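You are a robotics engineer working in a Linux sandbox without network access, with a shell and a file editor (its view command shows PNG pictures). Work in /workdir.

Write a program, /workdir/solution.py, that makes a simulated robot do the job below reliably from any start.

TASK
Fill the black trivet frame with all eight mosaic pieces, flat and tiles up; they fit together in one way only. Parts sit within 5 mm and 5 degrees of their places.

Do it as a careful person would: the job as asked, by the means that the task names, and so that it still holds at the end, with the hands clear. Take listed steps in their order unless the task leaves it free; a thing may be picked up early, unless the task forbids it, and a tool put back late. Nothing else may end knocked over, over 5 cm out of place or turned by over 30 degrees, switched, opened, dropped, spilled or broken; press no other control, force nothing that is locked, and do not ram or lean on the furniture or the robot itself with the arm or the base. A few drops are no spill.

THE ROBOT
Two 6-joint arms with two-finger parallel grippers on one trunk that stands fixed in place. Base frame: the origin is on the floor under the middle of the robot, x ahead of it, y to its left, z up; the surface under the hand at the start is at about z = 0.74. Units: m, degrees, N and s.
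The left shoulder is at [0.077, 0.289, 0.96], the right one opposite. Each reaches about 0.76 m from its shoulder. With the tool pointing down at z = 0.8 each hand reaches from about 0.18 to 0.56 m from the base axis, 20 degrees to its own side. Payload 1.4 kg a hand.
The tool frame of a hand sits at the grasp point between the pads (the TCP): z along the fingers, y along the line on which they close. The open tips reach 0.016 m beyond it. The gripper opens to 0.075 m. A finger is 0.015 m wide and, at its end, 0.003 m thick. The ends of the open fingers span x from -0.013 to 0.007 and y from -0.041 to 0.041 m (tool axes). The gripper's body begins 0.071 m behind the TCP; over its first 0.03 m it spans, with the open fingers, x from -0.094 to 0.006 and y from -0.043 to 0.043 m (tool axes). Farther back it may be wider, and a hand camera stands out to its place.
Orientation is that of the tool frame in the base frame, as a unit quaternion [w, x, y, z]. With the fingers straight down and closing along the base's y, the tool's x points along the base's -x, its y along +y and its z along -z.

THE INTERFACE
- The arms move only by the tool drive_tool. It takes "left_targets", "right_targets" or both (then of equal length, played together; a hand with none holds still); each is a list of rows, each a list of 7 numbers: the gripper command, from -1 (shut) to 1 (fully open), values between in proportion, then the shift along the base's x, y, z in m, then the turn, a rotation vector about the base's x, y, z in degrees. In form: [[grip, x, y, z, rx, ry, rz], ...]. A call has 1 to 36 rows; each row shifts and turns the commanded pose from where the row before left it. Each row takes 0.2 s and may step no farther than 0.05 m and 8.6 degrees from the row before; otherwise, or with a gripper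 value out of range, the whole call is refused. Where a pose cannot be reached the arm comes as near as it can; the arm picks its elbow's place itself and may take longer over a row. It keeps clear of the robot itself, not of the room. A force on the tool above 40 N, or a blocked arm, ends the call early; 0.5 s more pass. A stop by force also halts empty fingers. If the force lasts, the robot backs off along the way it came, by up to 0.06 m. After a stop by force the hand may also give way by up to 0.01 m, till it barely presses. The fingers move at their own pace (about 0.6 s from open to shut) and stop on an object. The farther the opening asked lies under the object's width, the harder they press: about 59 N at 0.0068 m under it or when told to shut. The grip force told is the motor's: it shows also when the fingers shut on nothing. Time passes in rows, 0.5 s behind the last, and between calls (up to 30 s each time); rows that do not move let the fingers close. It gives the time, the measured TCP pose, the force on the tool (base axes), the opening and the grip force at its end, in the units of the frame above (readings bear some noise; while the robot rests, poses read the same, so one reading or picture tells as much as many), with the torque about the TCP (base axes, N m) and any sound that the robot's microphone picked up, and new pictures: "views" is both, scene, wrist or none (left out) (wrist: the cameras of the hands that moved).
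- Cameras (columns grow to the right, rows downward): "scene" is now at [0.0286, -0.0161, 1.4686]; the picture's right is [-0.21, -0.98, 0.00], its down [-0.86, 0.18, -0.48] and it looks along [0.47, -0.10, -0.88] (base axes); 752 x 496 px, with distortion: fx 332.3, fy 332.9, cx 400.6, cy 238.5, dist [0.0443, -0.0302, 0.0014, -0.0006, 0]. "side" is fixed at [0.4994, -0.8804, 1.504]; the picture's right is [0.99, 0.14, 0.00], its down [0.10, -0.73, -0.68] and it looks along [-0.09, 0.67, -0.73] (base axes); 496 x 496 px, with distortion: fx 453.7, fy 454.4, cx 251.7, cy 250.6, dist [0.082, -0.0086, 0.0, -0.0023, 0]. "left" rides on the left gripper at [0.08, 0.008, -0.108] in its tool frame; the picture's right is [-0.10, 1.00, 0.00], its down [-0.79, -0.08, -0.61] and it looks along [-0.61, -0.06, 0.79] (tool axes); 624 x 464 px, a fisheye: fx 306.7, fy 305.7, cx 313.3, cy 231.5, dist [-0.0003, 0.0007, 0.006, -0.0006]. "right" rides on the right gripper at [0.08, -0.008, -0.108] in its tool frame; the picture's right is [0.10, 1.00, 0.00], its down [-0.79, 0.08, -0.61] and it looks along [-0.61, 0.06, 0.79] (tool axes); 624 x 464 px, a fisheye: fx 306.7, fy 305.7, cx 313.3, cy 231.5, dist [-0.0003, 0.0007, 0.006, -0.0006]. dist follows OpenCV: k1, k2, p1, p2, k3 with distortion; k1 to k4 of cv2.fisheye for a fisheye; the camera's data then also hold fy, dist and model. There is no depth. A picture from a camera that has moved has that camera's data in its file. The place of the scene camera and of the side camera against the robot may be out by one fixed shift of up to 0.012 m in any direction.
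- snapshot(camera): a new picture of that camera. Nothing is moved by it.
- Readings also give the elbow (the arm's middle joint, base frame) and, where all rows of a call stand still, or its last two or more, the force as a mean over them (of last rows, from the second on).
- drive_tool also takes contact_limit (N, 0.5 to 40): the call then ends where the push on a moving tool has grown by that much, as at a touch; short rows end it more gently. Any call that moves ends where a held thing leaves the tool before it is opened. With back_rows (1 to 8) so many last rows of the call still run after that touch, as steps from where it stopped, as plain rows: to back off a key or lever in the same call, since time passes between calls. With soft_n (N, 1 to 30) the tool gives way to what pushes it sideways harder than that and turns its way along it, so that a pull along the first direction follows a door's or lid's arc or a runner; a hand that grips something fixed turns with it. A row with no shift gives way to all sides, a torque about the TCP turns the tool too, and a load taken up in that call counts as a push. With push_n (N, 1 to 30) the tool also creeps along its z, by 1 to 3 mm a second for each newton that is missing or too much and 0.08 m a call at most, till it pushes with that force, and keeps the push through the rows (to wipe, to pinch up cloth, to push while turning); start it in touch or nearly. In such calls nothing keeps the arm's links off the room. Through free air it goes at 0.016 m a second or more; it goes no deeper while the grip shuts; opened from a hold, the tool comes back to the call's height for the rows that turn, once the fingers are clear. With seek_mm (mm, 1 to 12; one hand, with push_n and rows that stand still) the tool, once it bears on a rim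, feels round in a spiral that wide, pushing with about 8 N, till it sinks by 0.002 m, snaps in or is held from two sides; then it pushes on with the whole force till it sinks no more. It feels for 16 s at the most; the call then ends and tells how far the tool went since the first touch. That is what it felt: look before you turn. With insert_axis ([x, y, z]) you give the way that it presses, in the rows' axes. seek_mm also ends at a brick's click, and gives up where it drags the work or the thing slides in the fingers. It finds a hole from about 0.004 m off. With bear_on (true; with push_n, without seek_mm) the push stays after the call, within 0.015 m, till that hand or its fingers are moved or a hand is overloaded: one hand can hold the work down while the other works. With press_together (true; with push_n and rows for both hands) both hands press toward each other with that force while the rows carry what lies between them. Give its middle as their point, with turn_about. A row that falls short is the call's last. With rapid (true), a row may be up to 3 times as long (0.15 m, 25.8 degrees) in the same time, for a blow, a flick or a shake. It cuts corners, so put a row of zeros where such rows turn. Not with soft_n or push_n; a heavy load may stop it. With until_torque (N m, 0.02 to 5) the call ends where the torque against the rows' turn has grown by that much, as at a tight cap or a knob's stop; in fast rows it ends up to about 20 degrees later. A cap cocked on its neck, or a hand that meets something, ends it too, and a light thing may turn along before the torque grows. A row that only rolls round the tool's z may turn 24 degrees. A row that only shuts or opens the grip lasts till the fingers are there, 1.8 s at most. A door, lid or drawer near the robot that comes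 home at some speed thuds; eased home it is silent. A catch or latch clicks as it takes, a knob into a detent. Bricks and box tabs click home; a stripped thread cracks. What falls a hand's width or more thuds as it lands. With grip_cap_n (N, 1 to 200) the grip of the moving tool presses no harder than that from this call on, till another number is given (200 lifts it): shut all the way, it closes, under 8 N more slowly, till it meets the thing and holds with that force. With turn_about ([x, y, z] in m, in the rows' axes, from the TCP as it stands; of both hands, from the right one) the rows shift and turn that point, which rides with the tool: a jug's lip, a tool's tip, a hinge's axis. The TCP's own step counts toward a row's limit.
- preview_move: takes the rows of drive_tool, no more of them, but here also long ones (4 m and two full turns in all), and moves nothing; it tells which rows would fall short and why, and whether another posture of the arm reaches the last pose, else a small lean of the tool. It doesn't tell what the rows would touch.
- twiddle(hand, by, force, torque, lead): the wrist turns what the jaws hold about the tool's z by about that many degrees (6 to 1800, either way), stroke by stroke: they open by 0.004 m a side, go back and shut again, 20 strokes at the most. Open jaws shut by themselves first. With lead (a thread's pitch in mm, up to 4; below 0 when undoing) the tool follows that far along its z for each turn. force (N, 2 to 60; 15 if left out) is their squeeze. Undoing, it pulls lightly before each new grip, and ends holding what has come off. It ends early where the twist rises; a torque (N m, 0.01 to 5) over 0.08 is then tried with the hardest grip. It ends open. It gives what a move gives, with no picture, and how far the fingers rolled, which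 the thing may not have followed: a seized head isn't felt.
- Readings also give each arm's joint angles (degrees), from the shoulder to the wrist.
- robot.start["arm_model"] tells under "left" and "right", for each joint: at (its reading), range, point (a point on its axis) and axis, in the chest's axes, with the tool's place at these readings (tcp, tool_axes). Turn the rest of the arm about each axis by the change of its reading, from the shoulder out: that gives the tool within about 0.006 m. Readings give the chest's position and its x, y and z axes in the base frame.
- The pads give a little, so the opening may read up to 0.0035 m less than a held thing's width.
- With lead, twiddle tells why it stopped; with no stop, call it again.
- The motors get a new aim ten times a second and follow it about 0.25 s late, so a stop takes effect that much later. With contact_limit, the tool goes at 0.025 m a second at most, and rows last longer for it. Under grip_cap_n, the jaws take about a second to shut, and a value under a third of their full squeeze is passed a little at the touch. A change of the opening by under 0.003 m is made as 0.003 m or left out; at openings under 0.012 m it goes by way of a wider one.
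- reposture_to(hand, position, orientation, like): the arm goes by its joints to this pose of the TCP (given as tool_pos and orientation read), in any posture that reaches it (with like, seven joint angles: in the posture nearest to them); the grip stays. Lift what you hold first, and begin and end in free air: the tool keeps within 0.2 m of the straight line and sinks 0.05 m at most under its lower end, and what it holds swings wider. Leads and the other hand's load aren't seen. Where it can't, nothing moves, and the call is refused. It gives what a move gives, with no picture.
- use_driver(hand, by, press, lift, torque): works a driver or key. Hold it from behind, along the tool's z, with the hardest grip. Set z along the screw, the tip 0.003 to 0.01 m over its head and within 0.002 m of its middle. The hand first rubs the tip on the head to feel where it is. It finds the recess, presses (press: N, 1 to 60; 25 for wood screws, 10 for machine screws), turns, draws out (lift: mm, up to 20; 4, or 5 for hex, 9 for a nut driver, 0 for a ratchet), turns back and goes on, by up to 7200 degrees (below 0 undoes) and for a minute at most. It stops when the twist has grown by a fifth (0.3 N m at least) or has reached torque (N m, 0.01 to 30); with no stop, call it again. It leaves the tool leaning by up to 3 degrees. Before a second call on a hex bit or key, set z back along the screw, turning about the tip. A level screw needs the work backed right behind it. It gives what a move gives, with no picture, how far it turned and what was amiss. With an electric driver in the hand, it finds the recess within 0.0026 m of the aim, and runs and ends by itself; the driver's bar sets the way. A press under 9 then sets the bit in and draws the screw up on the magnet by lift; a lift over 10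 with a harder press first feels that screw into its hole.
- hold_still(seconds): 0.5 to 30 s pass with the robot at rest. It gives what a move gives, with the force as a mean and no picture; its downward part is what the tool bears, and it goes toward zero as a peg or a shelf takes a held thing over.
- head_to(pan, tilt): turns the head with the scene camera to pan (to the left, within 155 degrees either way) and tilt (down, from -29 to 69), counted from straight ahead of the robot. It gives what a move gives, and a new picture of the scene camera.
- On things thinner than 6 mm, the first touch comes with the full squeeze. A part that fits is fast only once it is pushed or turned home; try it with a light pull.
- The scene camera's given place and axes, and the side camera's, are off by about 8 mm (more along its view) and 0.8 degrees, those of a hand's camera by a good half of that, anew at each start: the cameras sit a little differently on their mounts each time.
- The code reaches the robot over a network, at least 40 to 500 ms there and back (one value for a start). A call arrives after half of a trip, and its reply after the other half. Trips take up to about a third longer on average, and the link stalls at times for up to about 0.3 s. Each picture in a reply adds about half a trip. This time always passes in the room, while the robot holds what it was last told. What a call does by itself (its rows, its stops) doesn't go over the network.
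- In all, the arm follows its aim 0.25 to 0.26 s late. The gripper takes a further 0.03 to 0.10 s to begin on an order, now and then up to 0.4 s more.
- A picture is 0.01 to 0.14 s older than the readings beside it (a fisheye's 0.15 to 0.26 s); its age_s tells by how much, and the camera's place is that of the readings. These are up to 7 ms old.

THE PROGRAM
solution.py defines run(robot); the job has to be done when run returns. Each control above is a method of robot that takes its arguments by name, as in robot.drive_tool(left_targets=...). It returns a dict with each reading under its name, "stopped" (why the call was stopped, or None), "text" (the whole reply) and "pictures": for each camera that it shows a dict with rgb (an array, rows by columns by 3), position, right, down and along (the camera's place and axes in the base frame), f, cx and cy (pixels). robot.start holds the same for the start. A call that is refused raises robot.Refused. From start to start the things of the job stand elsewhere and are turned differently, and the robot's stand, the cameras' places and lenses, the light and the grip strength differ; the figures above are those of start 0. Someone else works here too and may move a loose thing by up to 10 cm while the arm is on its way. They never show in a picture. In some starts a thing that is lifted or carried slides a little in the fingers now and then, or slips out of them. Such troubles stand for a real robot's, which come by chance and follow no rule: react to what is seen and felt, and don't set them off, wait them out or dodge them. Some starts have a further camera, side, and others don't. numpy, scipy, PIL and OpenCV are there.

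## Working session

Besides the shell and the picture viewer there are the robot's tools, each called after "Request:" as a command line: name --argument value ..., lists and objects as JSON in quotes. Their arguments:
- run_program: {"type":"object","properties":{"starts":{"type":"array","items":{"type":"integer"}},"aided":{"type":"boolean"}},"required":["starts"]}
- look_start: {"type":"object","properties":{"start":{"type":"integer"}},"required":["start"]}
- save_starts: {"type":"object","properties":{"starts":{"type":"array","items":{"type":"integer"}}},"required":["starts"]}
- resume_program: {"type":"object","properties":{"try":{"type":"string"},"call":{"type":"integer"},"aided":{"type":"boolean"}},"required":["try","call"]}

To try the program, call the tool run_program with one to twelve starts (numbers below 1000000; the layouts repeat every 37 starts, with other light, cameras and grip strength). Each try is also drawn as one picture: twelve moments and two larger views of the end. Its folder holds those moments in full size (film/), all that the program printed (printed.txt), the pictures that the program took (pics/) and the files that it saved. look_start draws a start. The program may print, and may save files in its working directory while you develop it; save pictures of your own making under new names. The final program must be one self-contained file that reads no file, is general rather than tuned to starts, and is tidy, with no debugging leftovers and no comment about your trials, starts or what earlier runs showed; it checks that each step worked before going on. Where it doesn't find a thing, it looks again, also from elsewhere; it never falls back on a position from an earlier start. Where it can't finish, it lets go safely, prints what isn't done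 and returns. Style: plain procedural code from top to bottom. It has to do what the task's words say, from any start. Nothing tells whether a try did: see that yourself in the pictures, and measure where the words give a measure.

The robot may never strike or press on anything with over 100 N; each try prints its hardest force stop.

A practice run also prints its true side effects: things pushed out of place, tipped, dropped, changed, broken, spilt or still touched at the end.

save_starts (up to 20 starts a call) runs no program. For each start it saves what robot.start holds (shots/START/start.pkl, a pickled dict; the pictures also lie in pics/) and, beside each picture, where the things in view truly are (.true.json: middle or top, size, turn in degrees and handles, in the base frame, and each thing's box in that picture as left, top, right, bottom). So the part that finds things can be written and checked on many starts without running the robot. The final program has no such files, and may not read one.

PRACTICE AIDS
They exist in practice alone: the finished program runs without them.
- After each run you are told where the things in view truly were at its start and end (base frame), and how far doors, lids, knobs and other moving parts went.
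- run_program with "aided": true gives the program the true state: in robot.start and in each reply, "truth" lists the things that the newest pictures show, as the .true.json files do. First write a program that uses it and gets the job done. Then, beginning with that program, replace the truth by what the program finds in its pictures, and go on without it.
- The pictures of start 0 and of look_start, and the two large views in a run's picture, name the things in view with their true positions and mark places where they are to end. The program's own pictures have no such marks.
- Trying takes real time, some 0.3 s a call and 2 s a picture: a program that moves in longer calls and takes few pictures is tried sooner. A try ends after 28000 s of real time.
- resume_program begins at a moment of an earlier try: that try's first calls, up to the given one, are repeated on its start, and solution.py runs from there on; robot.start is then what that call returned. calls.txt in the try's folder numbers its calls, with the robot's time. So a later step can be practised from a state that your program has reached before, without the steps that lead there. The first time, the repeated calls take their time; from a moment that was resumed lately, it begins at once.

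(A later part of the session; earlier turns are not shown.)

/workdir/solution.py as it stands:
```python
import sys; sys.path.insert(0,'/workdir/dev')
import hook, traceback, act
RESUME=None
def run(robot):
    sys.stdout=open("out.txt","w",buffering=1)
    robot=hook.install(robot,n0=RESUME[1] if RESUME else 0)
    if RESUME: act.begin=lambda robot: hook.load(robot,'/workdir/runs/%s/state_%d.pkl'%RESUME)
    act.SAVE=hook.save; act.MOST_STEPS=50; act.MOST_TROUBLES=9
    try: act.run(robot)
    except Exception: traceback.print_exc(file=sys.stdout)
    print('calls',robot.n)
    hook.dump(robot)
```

```bash
cd /workdir && cat dev/build.py && cat dev/vis.py
```

```text
"""joins the modules into one file without the development lines"""
import ast,re,sys
HEAD='''"""Fills the trivet frame with its eight mosaic pieces.

The head camera gives a rough map of the table. The hand cameras refine it: the edges of the frame and of the
pieces are fitted to each picture, which also tells where the hand truly is. Each piece is gripped (after being
pulled nearer or handed over by way of the table, if need be), lowered between its neighbours, moved in over its
seat, let go and checked.
"""
import itertools
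from types import SimpleNamespace

import cv2
import numpy as np
from scipy.spatial.transform import Rotation
'''
out=[HEAD]
for m in('vis','arm','plan','act'):
    src=open('/workdir/dev/%s.py'%m).read(); lines=src.split('\n'); drop=set()
    for node in ast.walk(ast.parse(src)):
        if isinstance(node,(ast.Import,ast.ImportFrom)) or (isinstance(node,ast.Expr) and isinstance(node.value,ast.Call) and getattr(node.value.func,'id','') in('LOG','KEEP','SAVE')):
            drop|=set(range(node.lineno-1,node.end_lineno))
    body='\n'.join(l for i,l in enumerate(lines) if i not in drop and not l.rstrip().endswith('# dev')).strip('\n')
    out.append(body+'\n')
text=out[0]+'\n'+'\n\n'.join(out[1:])
text=re.sub(r'\n{4,}','\n\n\n',text)
ast.parse(text)
open(sys.argv[1] if len(sys.argv)>1 else '/workdir/solution.py','w').write(text)
print(len(text.split('\n')),'lines; long:',[i+1 for i,l in enumerate(text.split('\n')) if len(l)>120])
import cv2
import numpy as np
from scipy.spatial.transform import Rotation

# ---------------------------------------------------------------- the mosaic

TILING = ["red    red    red    grey   grey   grey",
          "red    yellow yellow grey   teal   grey",
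          "red    yellow orange orange teal   teal",
          "blue   orange orange teal   teal   green",
          "blue   orange white  green  green  green",
          "blue   blue   white  white  white  green"]
TINT = {"red": (0.89, -0.11), "yellow": (0.17, -0.96), "orange": (0.49, -0.73), "blue": (-0.49, 0.45),
        "teal": (-0.94, 0.03), "green": (-0.42, -0.55), "grey": (-0.07, 0.05), "white": (0.0, 0.0)}
TABLE_TINT = np.array([-0.08, -0.11])
PIECES = list(TINT)
TABLE_Z = 0.74
PITCH, TILE_HALF, PIECE_HALF, PIECE_H, BASE_H = 0.026, 0.0114, 0.0125, 0.016, 0.013
FOOT_HALF, FOOT_H = 0.0122, 0.0012
FRAME_HALF, POCKET_HALF, LIP_HALF, FRAME_H, FLOOR_H = 0.0865, 0.0785, 0.0791, 0.0153, 0.008
TILE_TOP, OUTLINE, BRINK, INNER, FOOT, LESSER, DARK = range(7)
WIDTHS = (5, 3, 2, 1.2, 0.7)
MARKS = {}  # dev
AXES = np.array([[1.0, 0, 0], [0, 1, 0], [-1, 0, 0], [0, -1, 0]])
UP = np.array([0.0, 0, 1])

SOLVED = {n: np.array([[(2.5 - r) * PITCH, (2.5 - c) * PITCH, 0.0] for r, row in enumerate(TILING)
                       for c, word in enumerate(row.split()) if word == n]) for n in PIECES}
HOME = {n: (c.min(0) + c.max(0)) / 2 for n, c in SOLVED.items()}
CELLS = {n: SOLVED[n] - HOME[n] for n in PIECES}


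# ---------------------------------------------------------------- poses

def turn(vector):
    return Rotation.from_rotvec(vector).as_matrix()


def turn_of(rotation):
    return Rotation.from_matrix(rotation).as_rotvec()


def pose(position, rotation=np.eye(3)):
    result = np.eye(4)
    result[:3, :3], result[:3, 3] = rotation, position
    return result


def flat(position, yaw):
    return pose(position, turn(UP * yaw))


def yaw_of(t):
    return np.arctan2(t[1, 0] - t[0, 1], t[0, 0] + t[1, 1])


def wrap(angle):
    return (angle + np.pi) % (2 * np.pi) - np.pi


def inverse(t):
    return np.linalg.inv(t)


def apply(t, points):
    return points @ t[:3, :3].T + t[:3, 3]


def nudged(t, step):
    """The pose shifted by step[:3] and turned about its own origin by step[3:]."""
    return pose(t[:3, 3] + step[:3], turn(step[3:]) @ t[:3, :3])


def gap(a, b):
    """The step that nudges pose b onto pose a."""
    return np.r_[a[:3, 3] - b[:3, 3], turn_of(a[:3, :3] @ b[:3, :3].T)]


def ramp(x, low, high):
    return np.clip((x - low) / (high - low), 0, 1)


# ---------------------------------------------------------------- pictures

def camera_pose(picture):
    axes = np.stack([picture["right"], picture["down"], picture["along"]], 1)
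    return pose(picture["position"], Rotation.from_matrix(axes).as_matrix())


def project(view, points):
    """Pixels of points given in the camera's frame."""
    x, y, z = points[..., 0], points[..., 1], points[..., 2]
    k = view["dist"]
    if view["model"] == "fisheye":
        r = np.hypot(x, y) + 1e-12
        a = np.arctan2(r, z)
        a2 = a * a
        scale = a * (1 + a2 * (k[0] + a2 * (k[1] + a2 * (k[2] + a2 * k[3])))) / r
        u, v = x * scale, y * scale
    else:
        z = np.maximum(z, 1e-3)
        x, y = x / z, y / z
        r2 = np.minimum(x * x + y * y, 2.5)
        scale = 1 + r2 * (k[0] + r2 * (k[1] + r2 * k[4]))
        u = x * scale + 2 * k[2] * x * y + k[3] * (r2 + 2 * x * x)
        v = y * scale + k[2] * (r2 + 2 * y * y) + 2 * k[3] * x * y
    return np.stack([view["f"] * u + view["cx"], view["fy"] * v + view["cy"]], -1)


def sample(image, pixels, outside=0.0):
    """The image's values at these pixels, interpolated."""
    count = pixels[..., 0].size
    grid = np.zeros((count // 1024 + 1, 1024, 2), np.float32)
    grid.reshape(-1, 2)[:count] = pixels.reshape(-1, 2)
    values = cv2.remap(image, grid, None, cv2.INTER_LINEAR, borderValue=outside)
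    return values.reshape(-1, *image.shape[2:])[:count].reshape(pixels.shape[:-1] + image.shape[2:])


def make_view(picture, hidden=None):
    """A picture with its colours measured against those of the table top."""
    view = dict(picture)
    smooth = cv2.GaussianBlur(picture["rgb"].astype(np.float32), (0, 0), 0.7)
    logs = np.log(cv2.GaussianBlur(smooth, (0, 0), 0.8) + 8)
    tint = np.stack([logs[..., 0] - logs[..., 1], logs[..., 2] - logs[..., 1]], -1)
    light = logs.mean(-1)
    rows, columns = np.indices(light.shape)
    clear = np.ones(light.shape, np.uint8)
    if picture["model"] == "fisheye":
        clear[np.hypot(columns - picture["cx"], rows - picture["cy"]) > 325] = 0
    if hidden is not None:
        clear[hidden > 0] = 0
    clear = cv2.erode(clear, np.ones((5, 5)), borderValue=0).astype(np.float32)
    green = -tint.sum(-1)
    table = (clear > 0) & (green > 0.1) & (green < 0.45) & (np.abs(tint[..., 0] + 0.06) < 0.2) & (light > 3.8)
    base = np.median(tint[table], 0) if table.any() else TABLE_TINT
    tint = tint - base + TABLE_TINT
    table = ramp(np.linalg.norm(tint - TABLE_TINT, axis=-1), 0.11, 0.05).astype(np.float32) * clear
    level = np.median(light[table > 0.5]) if table.max() > 0.5 else np.median(light)
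    weight = cv2.blur(table, (61, 61))
    local = (cv2.blur(table * (light - level), (61, 61))) / (weight + 0.03)
    view.update(smooth=smooth, tint=tint.astype(np.float32), light=light - level - local, table=table, clear=clear)
    return view


def likeness(view, name):
    """How well each pixel suits the colour of this thing, from 0 to 1."""
    tint, light = view["tint"], view["light"]
    strength = np.linalg.norm(tint, axis=-1)
    if name == "frame":
        result = ramp(strength, 0.16, 0.1) * (1 - view["table"])
        if view["model"] != "fisheye":
            result *= ramp(light, -0.15, -0.45)
    elif name == "white":
        result = ramp(strength, 0.11, 0.06) * ramp(light, 0.05, 0.3)
    elif name == "grey":
        result = ramp(np.linalg.norm(tint - TINT[name], axis=-1), 0.085, 0.04) * ramp(light, -0.75, -0.45)
    else:
        aim = np.array(TINT[name]) / np.linalg.norm(TINT[name])
        least = 0.2 if name == "green" else 0.13
        result = ramp(tint @ aim / (strength + 1e-6), 0.95, 0.985) * ramp(strength, least, least + 0.12)
    return (result * view["clear"]).astype(np.float32)


# ---------------------------------------------------------------- finding things

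def probes(name, eye):
    """Points in a thing's own frame that should show its colour, and points around it that should not."""
    if name == "frame":
        rim = [(FRAME_HALF * a + spot * b, a) for a, b in zip(AXES, np.roll(AXES, 1, 0))
               for spot in np.linspace(-0.08, 0.08, 12)]
        return (np.array([p - 0.004 * a + FRAME_H * UP for p, a in rim]),
                np.array([p + 0.005 * a + FRAME_H * UP * (eye @ a < FRAME_HALF) for p, a in rim]))
    cells = CELLS[name]
    corners = 0.006 * (AXES + np.roll(AXES, 1, 0))
    inside = (cells[:, None] + corners).reshape(-1, 3)
    outside = np.array([c + far * a + aside * b for c in cells for a, b in zip(AXES, np.roll(AXES, 1, 0))
                        for far, aside in ((0.0185, 0), (0.024, -0.007), (0.024, 0.007))
                        if not has_cell(name, c + PITCH * a)])
    return inside + PIECE_H * UP, outside + PIECE_H * UP


def match(view, camera, things, pivot, reach, yaws, step):
    """Shifts and turns a group of things in the plane of the pose pivot till their colours fit: (score, things)."""
    line = np.arange(-round(reach / step), round(reach / step) + 1) * step
    shifts = np.stack([*np.meshgrid(line, line), np.zeros((len(line), len(line)))], -1).reshape(-1, 1, 3)
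    scores, weights = np.zeros((2, len(yaws), len(shifts)))
    for name, place in things.items():
        like = likeness(view, name)
        around = view["table"] if name == "frame" else view["clear"] - like
        inside, outside = probes(name, apply(inverse(place), camera[:3, 3]))
        points, n = apply(inverse(pivot) @ place, np.r_[inside, outside]), len(inside)
        for k, yaw in enumerate(yaws):
            pixels = project(view, apply(inverse(camera) @ pivot, shifts + points @ turn(UP * yaw).T))
            seen = sample(view["clear"], pixels)
            own = sample(like, pixels[:, :n]).sum(1)
            other = (sample(around, pixels[:, n:]).sum(1) + 0.5) / (seen[:, n:].sum(1) + 1)
            scores[k] += own * other
            weights[k] += seen[:, :n].sum(1) + 0.1 * n
    scores = scores / weights - 0.02 * (np.linalg.norm(shifts[:, 0], axis=1) / max(reach, 0.02)) ** 2
    k, i = np.unravel_index(scores.argmax(), scores.shape)
    moved = pivot @ flat(shifts[i, 0], yaws[k]) @ inverse(pivot)
    return scores[k, i], {n: moved @ t for n, t in things.items()}


def has_cell(name, point):
    return np.linalg.norm(CELLS[name] - point, axis=1).min() < 0.001


def piece_edges(name):
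    """Points on the level edges of a piece's tiles and base: (points, directions, outward normals, kinds)."""
    edges = []
    for cell in CELLS[name]:
        for outward, along in zip(AXES, np.roll(AXES, 1, 0)):
            lines = [(TILE_HALF, PIECE_H, TILE_TOP), (TILE_HALF, BASE_H, LESSER)]
            if not has_cell(name, cell + PITCH * outward):
                lines += [(PIECE_HALF, BASE_H, LESSER), (FOOT_HALF, FOOT_H, FOOT)]
            edges += [(cell + half * outward + spot * along + height * UP, along, outward, kind)
                      for half, height, kind in lines for spot in (-0.007, 0, 0.007)]
    return tuple(np.array(column) for column in zip(*edges))


def frame_edges(eye):
    """The same for those top edges of the frame's walls that stand out as seen from eye."""
    edges = []
    for outward, along in zip(AXES, np.roll(AXES, 1, 0)):
        beyond = eye @ outward - FRAME_HALF
        lines = [(FRAME_HALF, 1, OUTLINE)] if beyond < 0 else [(FRAME_HALF, 1, BRINK)] if beyond > 0.08 * eye[2] else []
        if beyond < -0.3 * eye[2]:
            lines.append((LIP_HALF, -1, INNER))
        edges += [(half * outward + spot * along + FRAME_H * UP, along, sign * outward, kind)
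                  for half, sign, kind in lines for spot in np.linspace(-1, 1, 24) * (half - 0.005)]
    return tuple(np.array(column) for column in zip(*edges))


def boxes_of(name, as_seen=False):
    """A thing as boxes in its own frame: (middles, half sizes); as_seen leaves out what its rounded edges lack."""
    if name == "frame":
        wall = (FRAME_HALF - (LIP_HALF if as_seen else POCKET_HALF)) / 2
        across = np.abs(AXES) * wall + np.abs(np.roll(AXES, 1, 0)) * FRAME_HALF
        return AXES * (FRAME_HALF - wall) + UP * FRAME_H / 2, across + UP * FRAME_H / 2
    sizes = [(FOOT_HALF, BASE_H), (TILE_HALF, PIECE_H)] if as_seen else [(PIECE_HALF, PIECE_H)]
    boxes = [(cell + UP * height / 2, [half, half, height / 2]) for half, height in sizes for cell in CELLS[name]]
    return tuple(np.array(column) for column in zip(*boxes))


def covered(points, eye, things):
    """Which of the points these things hide from the eye."""
    result = np.zeros(len(points), bool)
    for name, place in things.items():
        middles, halves = boxes_of(name, as_seen=True)
        start = apply(inverse(place), points)[:, None]
        ray = apply(inverse(place), eye) - start + 1e-12
        low, high = (middles - halves - start) / ray, (middles + halves - start) / ray
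        enter, leave = np.minimum(low, high).max(-1), np.maximum(low, high).min(-1)
        result |= ((enter < leave) & (leave > 0) & (enter < 1)).any(1)
    return result


def edges_across(view, pixels, normals, span, kinds):
    """The picture's edges along each normal within span pixels: their offsets and their strengths from 0 to 1."""
    steps = np.arange(-np.ceil(span) - 2, np.ceil(span) + 2.1, 0.5)
    sideways = normals[:, ::-1] * [1, -1] * np.where(np.isin(kinds, (OUTLINE, BRINK, INNER)), 1.8, 0.9)[:, None]
    line = pixels[:, None] + normals[:, None] * steps[:, None]
    colours = sum(sample(view["smooth"], line + s * sideways[:, None]) for s in range(-3, 4)) / 7
    change = colours[:, 4:-2] - colours[:, 2:-4]
    slope = np.linalg.norm(change, axis=-1)
    slope[kinds == DARK] = np.maximum(0.5 * change[kinds == DARK].sum(-1), 0)
    walls = np.isin(kinds, (BRINK, INNER))
    slope[walls] = np.maximum(-0.6 * change[walls].sum(-1), 0)
    left, middle, right = slope[:, :-2], slope[:, 1:-1], slope[:, 2:]
    light = np.log(colours.mean(-1) + 3)
    offsets = (steps[4:-4] + 0.25 * np.clip((left - right) / np.minimum(left - 2 * middle + right, -1e-6), -1, 1)
               - 0.3 * (light[:, 2:-6] - light[:, 6:-2]))
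    strengths = (middle >= left) * (middle > right) * (middle > 2.5) * middle ** 2 / (middle ** 2 + 7 ** 2)
    green = np.log(colours + 8) @ np.float32([-0.5, 1, -0.5])
    leaves = np.maximum(ramp(green[:, 8:] - green[:, :-8], 0.025, 0.06), ramp(light[:, 8:] - light[:, :-8], 0.5, 0.7))
    strengths[kinds == OUTLINE] *= leaves[kinds == OUTLINE]
    return offsets, strengths


def linearise(view, camera, points, tangents, outward):
    """Pixels of edge points, the edges' normals in the picture, and pixels along these per metre that a point moves."""
    local = apply(inverse(camera), points)
    pixels = project(view, local)
    jacobian = (project(view, local[:, None] + 1e-5 * camera[:3, :3]) - pixels[:, None]) / 1e-5
    normals = np.einsum("ni,nij->nj", tangents, jacobian)[:, ::-1] * [1, -1]
    normals /= np.linalg.norm(normals, axis=1, keepdims=True)
    gain = np.einsum("nij,nj->ni", jacobian, normals)
    sign = np.sign((gain * outward).sum(1))[:, None]
    return pixels, normals * sign, gain * sign


def edge_step(rows, offsets, strengths, stiffness, pull, widths):
    """The step that brings the model's edges onto the nearest in the picture, held by springs to the pull."""
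    step = np.zeros(len(pull))
    for width in widths:
        weights = strengths * np.exp(-0.5 * ((offsets - (rows @ step)[:, None]) / width) ** 2)
        total = weights.sum(1) + 1e-9
        trust = total / (total + 0.2) / max(width, 1.0) ** 2
        step = np.linalg.solve(rows.T * trust @ rows + np.diag(stiffness),
                               rows.T @ (trust * (weights * offsets).sum(1) / total) + stiffness * pull)
    return step


def agreement(offsets, strengths):
    """For each edge point, how closely a clear edge of the picture lies on it, from 0 to 1."""
    return (ramp(strengths, 0.1, 0.4) * ramp(np.abs(offsets), 1.2, 0.6)).max(1)


def fit(view, camera, things, slack, others=None, widths=WIDTHS):
    """Moves the camera and the things till their edges lie on the picture's.

    slack gives, for each of them, how far it may be off (shifts and turns in base axes). Returns the camera,
    the things, and for each thing the number of main edge points in view and the share of them that fit."""
    names = list(things)
    poses = [camera] + [things[n] for n in names]
    priors = list(poses)
    stiffness = 1 / np.concatenate([slack["camera"]] + [slack[n] for n in names]) ** 2
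    quality = {n: (0, 0.0) for n in names}
    for width in (*widths, widths[-1]):
        eye = poses[0][:3, 3]
        placed = {**(others or {}), **dict(zip(names, poses[1:]))}
        parts = []
        for i, name in enumerate(names, 1):
            place = poses[i]
            points, tangents, outward, kinds = (frame_edges(apply(inverse(place), eye)) if name == "frame"
                                                else PIECE_EDGES[name])
            points, tangents, outward = apply(place, points), tangents @ place[:3, :3].T, outward @ place[:3, :3].T
            pixels, normals, gain = linearise(view, poses[0], points, tangents, outward)
            good = (sample(view["clear"], pixels) > 0.99) & ((gain * outward).sum(1) > 200)
            near = {n: t for n, t in placed.items() if np.linalg.norm((t - place)[:3, 3]) < 0.16}
            good[good] = ~covered((points + 0.0002 * (outward + place[:3, 2]))[good], eye, near)
            near.pop(name)
            good[good] = ~covered((points + 0.002 * outward * (kinds == OUTLINE)[:, None])[good], eye, near)
            main = kinds[good] <= BRINK
            if not main.any():
                continue
            offsets, strengths = edges_across(view, pixels[good], normals[good], 2.5 * width + 1, kinds[good])
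            quality[name] = (int(main.sum()), float(agreement(offsets, strengths)[main].mean()))
            MARKS[name] = (pixels[good], normals[good], offsets, strengths, kinds[good])  # dev
            rows = np.zeros((good.sum(), 6 * len(poses)))
            rows[:, :6] = -np.c_[gain, np.cross(points - eye, gain)][good]
            rows[:, 6 * i:6 * i + 6] = np.c_[gain, np.cross(points - place[:3, 3], gain)][good]
            weights = np.where((kinds[good] == LESSER) & (width < 1.5), 0.3, 1)
            parts.append((rows, offsets, strengths * weights[:, None]))
        if not parts:
            break
        pull = np.concatenate([gap(a, b) for a, b in zip(priors, poses)])
        step = edge_step(*map(np.concatenate, zip(*parts)), stiffness, pull, [width] * 5)
        poses = [nudged(t, s) for t, s in zip(poses, step.reshape(-1, 6))]
    return poses[0], dict(zip(names, poses[1:])), quality


PIECE_EDGES = {n: piece_edges(n) for n in PIECES}


def search(view, camera, name, zone):
    """Looks for a thing lying on the table in a zone (x from, to, y from, to): (score, {name: pose})."""
    xs, ys = np.arange(zone[0], zone[1], 0.004), np.arange(zone[2], zone[3], 0.004)
    grid = np.stack([*np.meshgrid(xs, ys, indexing="ij"), np.full((len(xs), len(ys)), TABLE_Z + PIECE_H)], -1)
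    like = sample(likeness(view, name), project(view, apply(inverse(camera), grid)))
    size = 12 if name == "frame" else 5
    blob = cv2.GaussianBlur(like, (0, 0), size) - 1.5 * cv2.GaussianBlur(like, (0, 0), 2.2 * size)
    tops = np.argwhere((blob >= cv2.dilate(blob, np.ones((11, 11)))) & (blob > 0.01))
    found = [(0.0, {})]
    for i, j in sorted(tops, key=lambda t: -blob[t[0], t[1]])[:5]:
        yaws = np.radians(np.arange(-45, 45, 5) if name == "frame" else np.arange(0, 360, 10))
        place = pose([xs[i], ys[j], TABLE_Z])
        place = match(view, camera, {name: place}, place, 0.024, yaws, 0.004)[1][name]
        found.append(match(view, camera, {name: place}, place, 0.004, np.radians(np.arange(-6, 7, 2)), 0.001))
    return max(found, key=lambda f: f[0])


# ---------------------------------------------------------------- the hand's own outline

FINGER_TIP = np.array([0.0056, 0.0026, 0.0161])
FINGER_OUTSIDE = np.array([[0.0056, 0.0033, 0.0152], [0.0056, 0.0081, -0.0114], [0.0056, 0.0234, -0.0476],
                           [0.0056, 0.0242, -0.0645]])
FINGER_INSIDE = np.array([[-0.0086, 0.0004, 0.0132], [-0.0236, 0.0008, -0.0039], [-0.0531, 0.0027, -0.0369]])
PALM = np.array([[0.0056, -0.065, -0.06], [0.0056, 0, -0.06], [0.0056, 0.065, -0.06], [0.0056, 0.07, -0.16],
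                 [0.0056, -0.07, -0.16]])


def gripper_mask(picture, mount, width):
    """The part of a hand camera's picture that the gripper takes up."""
    mask = np.zeros(picture["rgb"].shape[:2], np.uint8)
    finger = np.r_[[[-0.07, 0.002, -0.058]], FINGER_INSIDE[::-1], [[-0.003, 0, 0.015], FINGER_TIP], FINGER_OUTSIDE]
    for outline in [PALM] + [(finger + [0, width / 2, 0]) * [1, side, 1] for side in (-1, 1)]:
        cv2.fillPoly(mask, [np.round(project(picture, apply(inverse(mount), outline))).astype(np.int32)], 1)
    return mask


def fit_mount(picture, mount, width):
    """The hand camera's true pose in the tool frame, from the open fingers' outline, and the share of it that fits."""
    view = make_view(picture)
    parts = [(FINGER_TIP, [0, 1, 0], [0, 0, 1])] * 3
    for line, normal in ((FINGER_OUTSIDE, [0, 1, 0]), (FINGER_INSIDE, [0, -1, 0])):
        for a, b in zip(line[:-1], line[1:]):
            parts += [(a + t * (b - a), b - a, normal) for t in np.arange(0.1, 0.95, 0.004 / np.linalg.norm(b - a))]
    points, tangents, outward = np.array(parts, float).transpose(1, 0, 2)
    points, tangents, outward = (np.r_[v, v * [1, -1, 1]] for v in (points + [0, width / 2, 0], tangents, outward))
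    line = np.arange(-0.0144, 0.0145, 0.0012)
    shifts = np.stack(np.meshgrid(line, line, line), -1).reshape(-1, 1, 3)
    normals = linearise(view, mount, points, tangents, outward)[1]
    pixels = project(view, apply(inverse(mount), points - shifts))
    contrast = np.linalg.norm(sample(view["smooth"], pixels + 2 * normals)
                              - sample(view["smooth"], pixels - 2 * normals), axis=-1)
    found = nudged(mount, np.r_[shifts[np.minimum(contrast, 50).mean(1).argmax(), 0], 0, 0, 0])
    stiffness = 1 / np.array([0.01] * 3 + [0.006] * 3) ** 2
    for width in (2.0, 1.2, 0.7, 0.7):
        pixels, normals, gain = linearise(view, found, points, tangents, outward)
        offsets, strengths = edges_across(view, pixels, normals, 2.5 * width + 1, np.full(len(points), DARK))
        rows = -np.c_[gain, np.cross(points - found[:3, 3], gain)]
        found = nudged(found, edge_step(rows, offsets, strengths, stiffness, gap(mount, found), [width] * 5))
    return found, agreement(offsets, strengths).mean()
```

```bash
cd /workdir && cat dev/arm.py
```

```text
from vis import *
import itertools
from types import SimpleNamespace
# ---------------------------------------------------------------- the arms

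HANDS = ("left", "right")
WRIST_IN_TOOL = np.array([-0.044, 0.0, -0.1663])
WRIST_LINK = 0.074
DOWN = np.diag([-1.0, 1.0, -1.0])
OPEN_WIDTH = 0.075
TIP = np.array([0.0056, 0.0, 0.016])
CARRY_HEIGHT = 0.042
SWING_RADIUS = 0.43
TRIM = np.array([0.003, 0.003, 0.003, 0.01, 0.01, 0.01])


def tool_turn(yaw, lean):
    """The tool pointing down, its fingers leaning away from its camera by lean, heading for yaw."""
    return turn(UP * yaw) @ turn([0, -lean, 0]) @ DOWN


def heading(tools):
    return np.arctan2(-tools[..., 0, 1], tools[..., 1, 1])


def read_tool(reply, hand):
    w, x, y, z = reply[hand + "_orientation"]
    return pose(reply[hand + "_tool_pos"], Rotation.from_quat([x, y, z, w]).as_matrix())


def make_arm(start, hand):
    """What is known of an arm: its links, where it is read and commanded, and how far it truly lies off."""
    points = np.array(start["arm_model"][hand]["point"]) + start["chest position"]
    read = read_tool(start, hand)
    return SimpleNamespace(
        hand=hand, side=1 if hand == "left" else -1, axis=points[0] * [1, 1, 0],
        shoulder=np.array([np.linalg.norm((points[1] - points[0])[:2]), points[1, 2]]),
        upper=np.linalg.norm(points[3] - points[1]), fore=np.linalg.norm(points[4] - points[3]),
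        read=read, command=read, error=np.zeros(6), mount=inverse(read) @ camera_pose(start["pictures"][hand]),
        opening=OPEN_WIDTH, width=start[hand + "_width"], sighted=np.eye(4), view=None,
        held=None, hold=None, gripped=0.0)


def bearing(arm, tools):
    """The direction in which the arm points when its tool has this pose."""
    wrist = tools[..., :3, 3] + tools[..., :3, :3] @ WRIST_IN_TOOL - arm.axis
    return np.arctan2(wrist[..., 1], wrist[..., 0])


def leeway(arm, tools):
    """How far tool poses lie inside the arm's reach, in m (a degree of a joint counts as 2 mm)."""
    wrist = tools[..., :3, 3] + tools[..., :3, :3] @ WRIST_IN_TOOL - arm.axis
    radius = np.hypot(wrist[..., 0], wrist[..., 1])
    out = wrist * [1, 1, 0] / radius[..., None]
    x, z = tools[..., :3, 0], tools[..., :3, 2]
    lean = np.arctan2((z * out).sum(-1), -z[..., 2])
    swing = np.arcsin((z * np.cross(UP, out)).sum(-1))
    inward = -out * np.cos(lean)[..., None] - UP * np.sin(lean)[..., None]
    roll = np.arccos(np.clip((x * inward).sum(-1), -1, 1))
    ahead = radius - WRIST_LINK * np.sin(lean) - arm.shoulder[0]
    above = wrist[..., 2] + WRIST_LINK * np.cos(lean) - arm.shoulder[1]
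    span = np.hypot(ahead, above)
    fold = np.arccos(np.clip((span ** 2 + arm.fore ** 2 - arm.upper ** 2) / (2 * span * arm.fore), -1, 1))
    pitch = 76 + np.degrees(np.arctan2(above, ahead) - fold - lean)
    angles = np.minimum.reduce([118 - np.degrees(roll), 88 - np.abs(pitch), 80 - np.degrees(np.abs(swing)),
                                100 - np.degrees(np.abs(bearing(arm, tools)))])
    return np.minimum.reduce([arm.upper + arm.fore - span, span - 0.13, 0.002 * angles])


def corrected(arm, tools, sign):
    """Tool poses with the arm's error (true less read; it turns with the arm) added or taken off."""
    swing = turn(UP * np.reshape(bearing(arm, tools), (-1, 1)))
    result = tools.reshape(-1, 4, 4).copy()
    result[:, :3, :3] = turn(sign * swing @ arm.error[3:]) @ result[:, :3, :3]
    result[:, :3, 3] += sign * swing @ arm.error[:3]
    return result.reshape(tools.shape)


def true_tool(arm):
    return corrected(arm, arm.read, 1)


def as_read(arm, tools):
    """What the arm reads when its tool truly has these poses."""
    return corrected(arm, tools, -1)


def shifted(t, shift):
    return pose(t[:3, 3] + shift, t[:3, :3])


def radial(arm, tool):
    way = bearing(arm, tool)
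    return np.array([np.cos(way), np.sin(way), 0])


def distance_from(arm, t):
    return np.linalg.norm((t[:3, 3] - arm.axis)[:2])


def wrist_radius(arm, tool):
    """How far out the hand stands, taken halfway between the fingers and the wrist."""
    return distance_from(arm, tool @ pose(WRIST_IN_TOOL / 2))


def drawn_in(arm, tool, margin=0.006):
    """The pose, brought toward the arm's base as far as it takes to reach it."""
    while leeway(arm, tool) < margin and distance_from(arm, tool) > 0.35:
        tool = shifted(tool, -0.002 * radial(arm, tool))
    return tool


# ---------------------------------------------------------------- moving

class Trouble(Exception):
    """A step did not work out."""


def take_reply(job, reply):
    for arm in job.arms.values():
        arm.read, arm.width = read_tool(reply, arm.hand), reply[arm.hand + "_width"]
    job.reply = reply  # dev


def in_rows(start, poses):
    """The poses, with more put between those that lie too far apart for one row."""
    for a, b in zip([start] + poses, poses):
        step = gap(b, a)
        count = int(max(np.linalg.norm(step[:3]) / 0.049, np.degrees(np.linalg.norm(step[3:])) / 8.5)) + 1
        yield from (nudged(a, step * k / count) for k in range(1, count + 1))


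def follow(job, arm, poses, **options):
    """Drives a hand through these commanded poses and lets it come to rest; tells whether it got to the last."""
    poses = list(in_rows(arm.command, poses + poses[-1:]))
    while poses:
        batch, poses = poses[:36], poses[36:]
        steps = [gap(b, a) for a, b in zip([arm.command] + batch, batch)]
        grip = float(np.clip(2 * arm.opening / OPEN_WIDTH - 1, -1, 1))
        rows = [[grip, *s[:3].tolist(), *np.degrees(s[3:]).tolist()] for s in steps]
        reply = job.robot.drive_tool(**{arm.hand + "_targets": rows}, **options)
        take_reply(job, reply)
        if reply["stopped"] or "out of reach" in reply["text"]:
            arm.command = arm.read
            return False
        arm.command = batch[-1]
    return True


def path(arm, start, goal, pace):
    """Poses from start to goal, easing in and out, swinging about the arm's base and turning as the wrist allows."""
    ends, ways, rolls = [], [], []
    for tool in (start, goal):
        ways.append(np.arctan2(*(tool[:3, 3] - arm.axis)[[1, 0]]))
        ends.append(flat([0, 0, 0], -ways[-1]) @ pose(-arm.axis) @ tool)
        rolls.append(wrap(heading(tool) - bearing(arm, tool)) + bearing(arm, tool) - ways[-1])
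    swing, roll, shift = ways[1] - ways[0], rolls[1] - rolls[0], (ends[1] - ends[0])[:3, 3]
    rest = turn_of(turn(-UP * roll) @ ends[1][:3, :3] @ ends[0][:3, :3].T)
    length = np.hypot(np.linalg.norm(shift), swing * max(ends[0][0, 3], ends[1][0, 3]))
    count = int(1.5 * max(length / pace, np.degrees(abs(swing + roll) + np.linalg.norm(rest)) / 8)) + 1
    shares = np.arange(1, count + 1) / count
    return [flat(arm.axis, ways[0] + s * swing)
            @ pose(ends[0][:3, 3] + s * shift, turn(UP * roll * s) @ turn(rest * s) @ ends[0][:3, :3])
            for s in shares * shares * (3 - 2 * shares)]


def move(job, arm, goal, pace=0.015, **options):
    """Moves the tool to a commanded pose nearby."""
    return follow(job, arm, path(arm, arm.command, goal, pace), **options)


def rise(job, arm, height):
    move(job, arm, drawn_in(arm, shifted(arm.command, UP * height), 0.002), pace=max(0.005, height / 4))


def lower(job, arm, depth):
    move(job, arm, shifted(arm.command, -UP * depth), pace=0.005, contact_limit=12)


def lowest_point(arm, tool):
    if arm.held:
        return apply(tool @ arm.hold, CELLS[arm.held])[:, 2].min()
    return apply(tool, TIP)[2]


def travel(job, arm, goal):
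    """Takes the tool truly to about this pose, above the things on the table and clear of those further back."""
    goal = drawn_in(arm, as_read(arm, goal))
    change = gap(goal, arm.command)
    stops = [arm.command, goal]
    if np.linalg.norm(change[:2]) > 0.02 or np.linalg.norm(change[3:]) > 0.15:
        level = TABLE_Z + (CARRY_HEIGHT if arm.held else 0.06)
        highs = [shifted(t, UP * max(0, level - lowest_point(arm, corrected(arm, t, 1)))) for t in stops]
        swings = abs(bearing(arm, highs[0]) - bearing(arm, highs[1])) > 0.2
        back = 1 if swings else 0.07 * (np.linalg.norm(change[3:]) > 0.5)
        inner = [shifted(t, -radial(arm, t) * np.clip(wrist_radius(arm, t) - SWING_RADIUS, 0, back)) for t in highs]
        stops = [arm.command, highs[0], *inner, highs[1], goal]
    poses = [drawn_in(arm, p, 0.004) for a, b in zip(stops, stops[1:]) if np.abs(gap(a, b)).max() > 1e-4
             for p in path(arm, a, b, 0.03 if arm.held else 0.045)]
    follow(job, arm, poses + [goal] * (1 + min(len(poses) // 2, 4)))
    if (np.abs(gap(arm.read, arm.command)) > 2 * TRIM).any():
        arm.command = arm.read


def steer(job, arm, goal, across=0.0015, upright=0.001, tries=4, **options):
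    """Brings the tool truly to a pose nearby, making up for friction by the readings; tells whether it got there."""
    aim = as_read(arm, goal)
    for _ in range(tries):
        if leeway(arm, aim) < 0.002:
            raise Trouble("the %s arm does not reach" % arm.hand)
        free = move(job, arm, aim, pace=0.008, **options)
        miss = gap(goal, true_tool(arm))
        if np.linalg.norm(miss[:2]) < across and abs(miss[2]) < upright:
            return True
        if not free:
            break
        aim = nudged(as_read(arm, goal), np.clip(gap(aim, as_read(arm, goal)) + 0.7 * miss, -TRIM, TRIM))
    return False


def set_opening(job, arm, opening):
    arm.opening = opening
    follow(job, arm, [arm.command])


def park(job, arm):
    """Lifts the hand and swings it out to its own side, out of the way and of the scene camera's view."""
    way = arm.side * np.radians(60)
    goal = pose(arm.axis + [0.28 * np.cos(way), 0.28 * np.sin(way), TABLE_Z + 0.17], tool_turn(way, 0))
    for _ in range(3):
        if np.linalg.norm(gap(goal, arm.read)[:3]) > 0.03:
            travel(job, arm, goal)


def call_on(job, arm):
    """Clears the way for this arm."""
    for other in job.arms.values():
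        if other is not arm:
            park(job, other)


# ---------------------------------------------------------------- looking

ON_TABLE = np.array([0.02, 0.02, 1e-5, 1e-4, 1e-4, 0.2])
IN_POCKET = np.array([0.0015, 0.0015, 1e-5, 1e-4, 1e-4, 0.03])
ANYHOW = np.array([0.02, 0.02, 0.01, 0.1, 0.1, 0.2])
FIXED = np.full(6, 1e-6)


def hand_view(job, arm):
    picture = job.robot.snapshot(camera=arm.hand)["pictures"][arm.hand]
    return make_view(picture, gripper_mask(picture, arm.mount, arm.width))


def see_held(arm, view):
    """Measures how the piece sits in the fingers, and masks it in the view; tells whether it was made out."""
    name, camera = arm.held, arm.mount
    slack = {"camera": FIXED, name: np.array([0.002, 0.002, 0.002, 0.03, 0.04, 0.03])}
    _, found, quality = fit(view, camera, {name: arm.hold}, slack, widths=(2, 1.2, 0.7))
    hold, (count, share) = found[name], quality[name]
    if share < 0.8:
        slack[name] = np.array([0.005, 0.003, 0.005, 0.05, 0.15, 0.05])
        for sink, pitch in itertools.product((0, 0.004), (0, -0.15, 0.15)):
            guess = pose(TIP, turn([0, pitch, 0])) @ pose(-TIP) @ shifted(arm.hold, -sink * arm.hold[:3, 2])
            score, guess = match(view, camera, {name: guess}, guess, 0.009, [0.0], 0.0015)
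            _, found, quality = fit(view, camera, guess, slack, widths=(3, 2, 1.2, 0.7))
            if score > 0.25 and quality[name][1] > share + 0.06:
                hold, (count, share) = found[name], quality[name]
    LOG("held", name, "%d/%.2f" % (count, share), gap(hold, arm.hold) * UNITS)
    seen = count >= 10 and share > 0.55
    if seen:
        arm.hold = hold
    corners = np.array(list(itertools.product((-1, 1), repeat=3)))
    for middle, half in zip(*boxes_of(name)):
        pixels = project(view, apply(inverse(camera) @ arm.hold, middle + corners * (half + 0.0012)))
        cv2.fillConvexPoly(view["clear"], cv2.convexHull(np.round(pixels).astype(np.int32)), 0)
    return seen


def settle(job, arm, camera, things, doubt, coarse=()):
    """Fits the camera and these things to the hand's view, leaving out those that do not fit: (worth, camera, places)."""
    tray = ["frame"] + job.placed
    for _ in range(2):
        slack = {n: IN_POCKET if n in tray else ANYHOW if n in job.askew else ON_TABLE for n in things}
        slack["frame"], slack["camera"] = FIXED, np.maximum(doubt, ON_TABLE * ("frame" in things))
        others = {n: t for n, t in job.things.items() if n not in things and n != arm.held}
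        fitted, places, quality = fit(arm.view, camera, things, slack, others, coarse + WIDTHS)
        counts, shares = np.array([quality[n] for n in things if n in tray] + [(0, 0)]).T
        whole = counts.sum() >= 20 and counts @ shares > 0.7 * counts.sum()
        good = [n for n, (count, share) in quality.items() if (whole if n in tray else count >= 15 and share > 0.7)]
        if len(good) == len(things):
            break
        things = {n: things[n] for n in good}
    QUALITY.update(quality)  # dev
    return sum(quality[n][0] * (quality[n][1] - 0.5) for n in good), fitted, {n: places[n] for n in good}


def look(job, arm, reach=0.012):
    """Updates the hand's true pose and the places of the things near it; returns the names of those made out."""
    MARKS.clear()  # dev
    view = arm.view = hand_view(job, arm)
    KEEP(job, arm, reach, view)
    seen = [arm.held] if arm.held and see_held(arm, view) else []
    moved = gap(arm.read, arm.sighted)
    moved = min(1.0, np.linalg.norm(moved[:3]) / 0.3 + np.linalg.norm(moved[3:]) / 2)
    doubt = FIXED + [0, 0, 0.001 + 0.008 * moved, 0.004 + 0.03 * moved, 0.004 + 0.03 * moved, 0]
    yaws = np.radians(np.arange(-9, 10, 3) if reach < 0.03 else np.arange(-16, 17, 4))
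    tray = [n for n in ["frame"] + job.placed if n in job.things]
    things = {}
    for group in [tray] + [[n] for n in job.things if n not in tray and n != arm.held]:
        camera, guess = true_tool(arm) @ arm.mount, {n: job.things[n] for n in group}
        if np.linalg.norm(gap(guess[group[0]], arm.read)[:2]) > (0.3 if group is tray else 0.22):
            continue
        options = [(camera, guess)]
        span = reach if group[0] in job.checked else max(reach, 0.03)
        score, guess = match(view, camera, guess, guess[group[0]], span, yaws, min(max(span / 12, 0.0015), 0.005))
        if group is not tray:
            things.update(guess if score > 0.35 else {})
            continue
        if score > 0.25:
            slack = {"frame": FIXED, "camera": np.maximum(doubt, ON_TABLE)}
            inside = {n: t for n, t in guess.items() if n != "frame"}
            by_frame = fit(view, camera, {"frame": guess["frame"]}, slack, inside, (12, 8, 5))[0]
            options += [(camera, guess), (by_frame, guess)]
        _, camera, found = max((settle(job, arm, *option, doubt) for option in options), key=lambda fitted: fitted[0])
        if found:
            update_map(job, arm, camera, found)
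            things = {n: job.things[n] for n in found}
    starts = [()] if "frame" in things or moved < 0.2 else [(), (14, 14, 9, 9)]
    _, camera, found = max((settle(job, arm, true_tool(arm) @ arm.mount, things, doubt, coarse) for coarse in starts),
                           key=lambda fitted: fitted[0])
    LOG("look", " ".join("%s %d/%.2f" % (n, *QUALITY[n]) for n in found), view=view)
    if found:
        update_map(job, arm, camera, found)
    return seen + list(found)


def update_map(job, arm, camera, found):
    """Enters what a picture showed: the map is laid so that the hand stands where it is read."""
    tool = camera @ inverse(arm.mount)
    swing = np.median([gap(job.things[n], t)[5] for n, t in found.items()])
    swing = np.clip(swing + gap(tool, arm.read)[5], -0.1, 0.1) - gap(tool, arm.read)[5]
    laid = flat(arm.read[:3, 3] * [1, 1, 0], swing) @ pose(-tool[:3, 3] * [1, 1, 0])
    found = {n: laid @ t for n, t in found.items()}
    arm.error = (gap(laid @ tool, arm.read).reshape(2, 3) @ turn(UP * bearing(arm, arm.read))).ravel()
    arm.sighted = arm.read
    anchors = [n for n in found if n in job.checked]
    shift = np.median([gap(found[n], job.things[n])[:3] for n in anchors or found], 0) * [1, 1, 0]
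    shift *= np.linalg.norm(shift) < (0.025 if anchors else 0.06)
    job.things = {n: found.get(n, shifted(t, shift)) for n, t in job.things.items()}
    job.ground_origin = job.ground_origin + shift[:2]
    job.checked |= set(found)


def calibrate(job, arm):
    """Finds where the hand's camera truly sits; tries against another background if the fingers show poorly."""
    best = 0.5
    for _ in range(2):
        picture = job.robot.snapshot(camera=arm.hand)["pictures"][arm.hand]
        mount, share = fit_mount(picture, inverse(arm.read) @ camera_pose(picture), arm.width)
        LOG("mount", arm.hand, gap(mount, arm.mount) * UNITS, "%.2f" % share)
        if share > best:
            best, arm.mount = share, mount
        if best > 0.7:
            return
        park(job, arm)


QUALITY = {}  # dev
UNITS = np.array([1e3, 1e3, 1e3, 57.3, 57.3, 57.3])  # dev
def LOG(*a, **k): pass  # dev
def KEEP(*a, **k): pass  # dev
```

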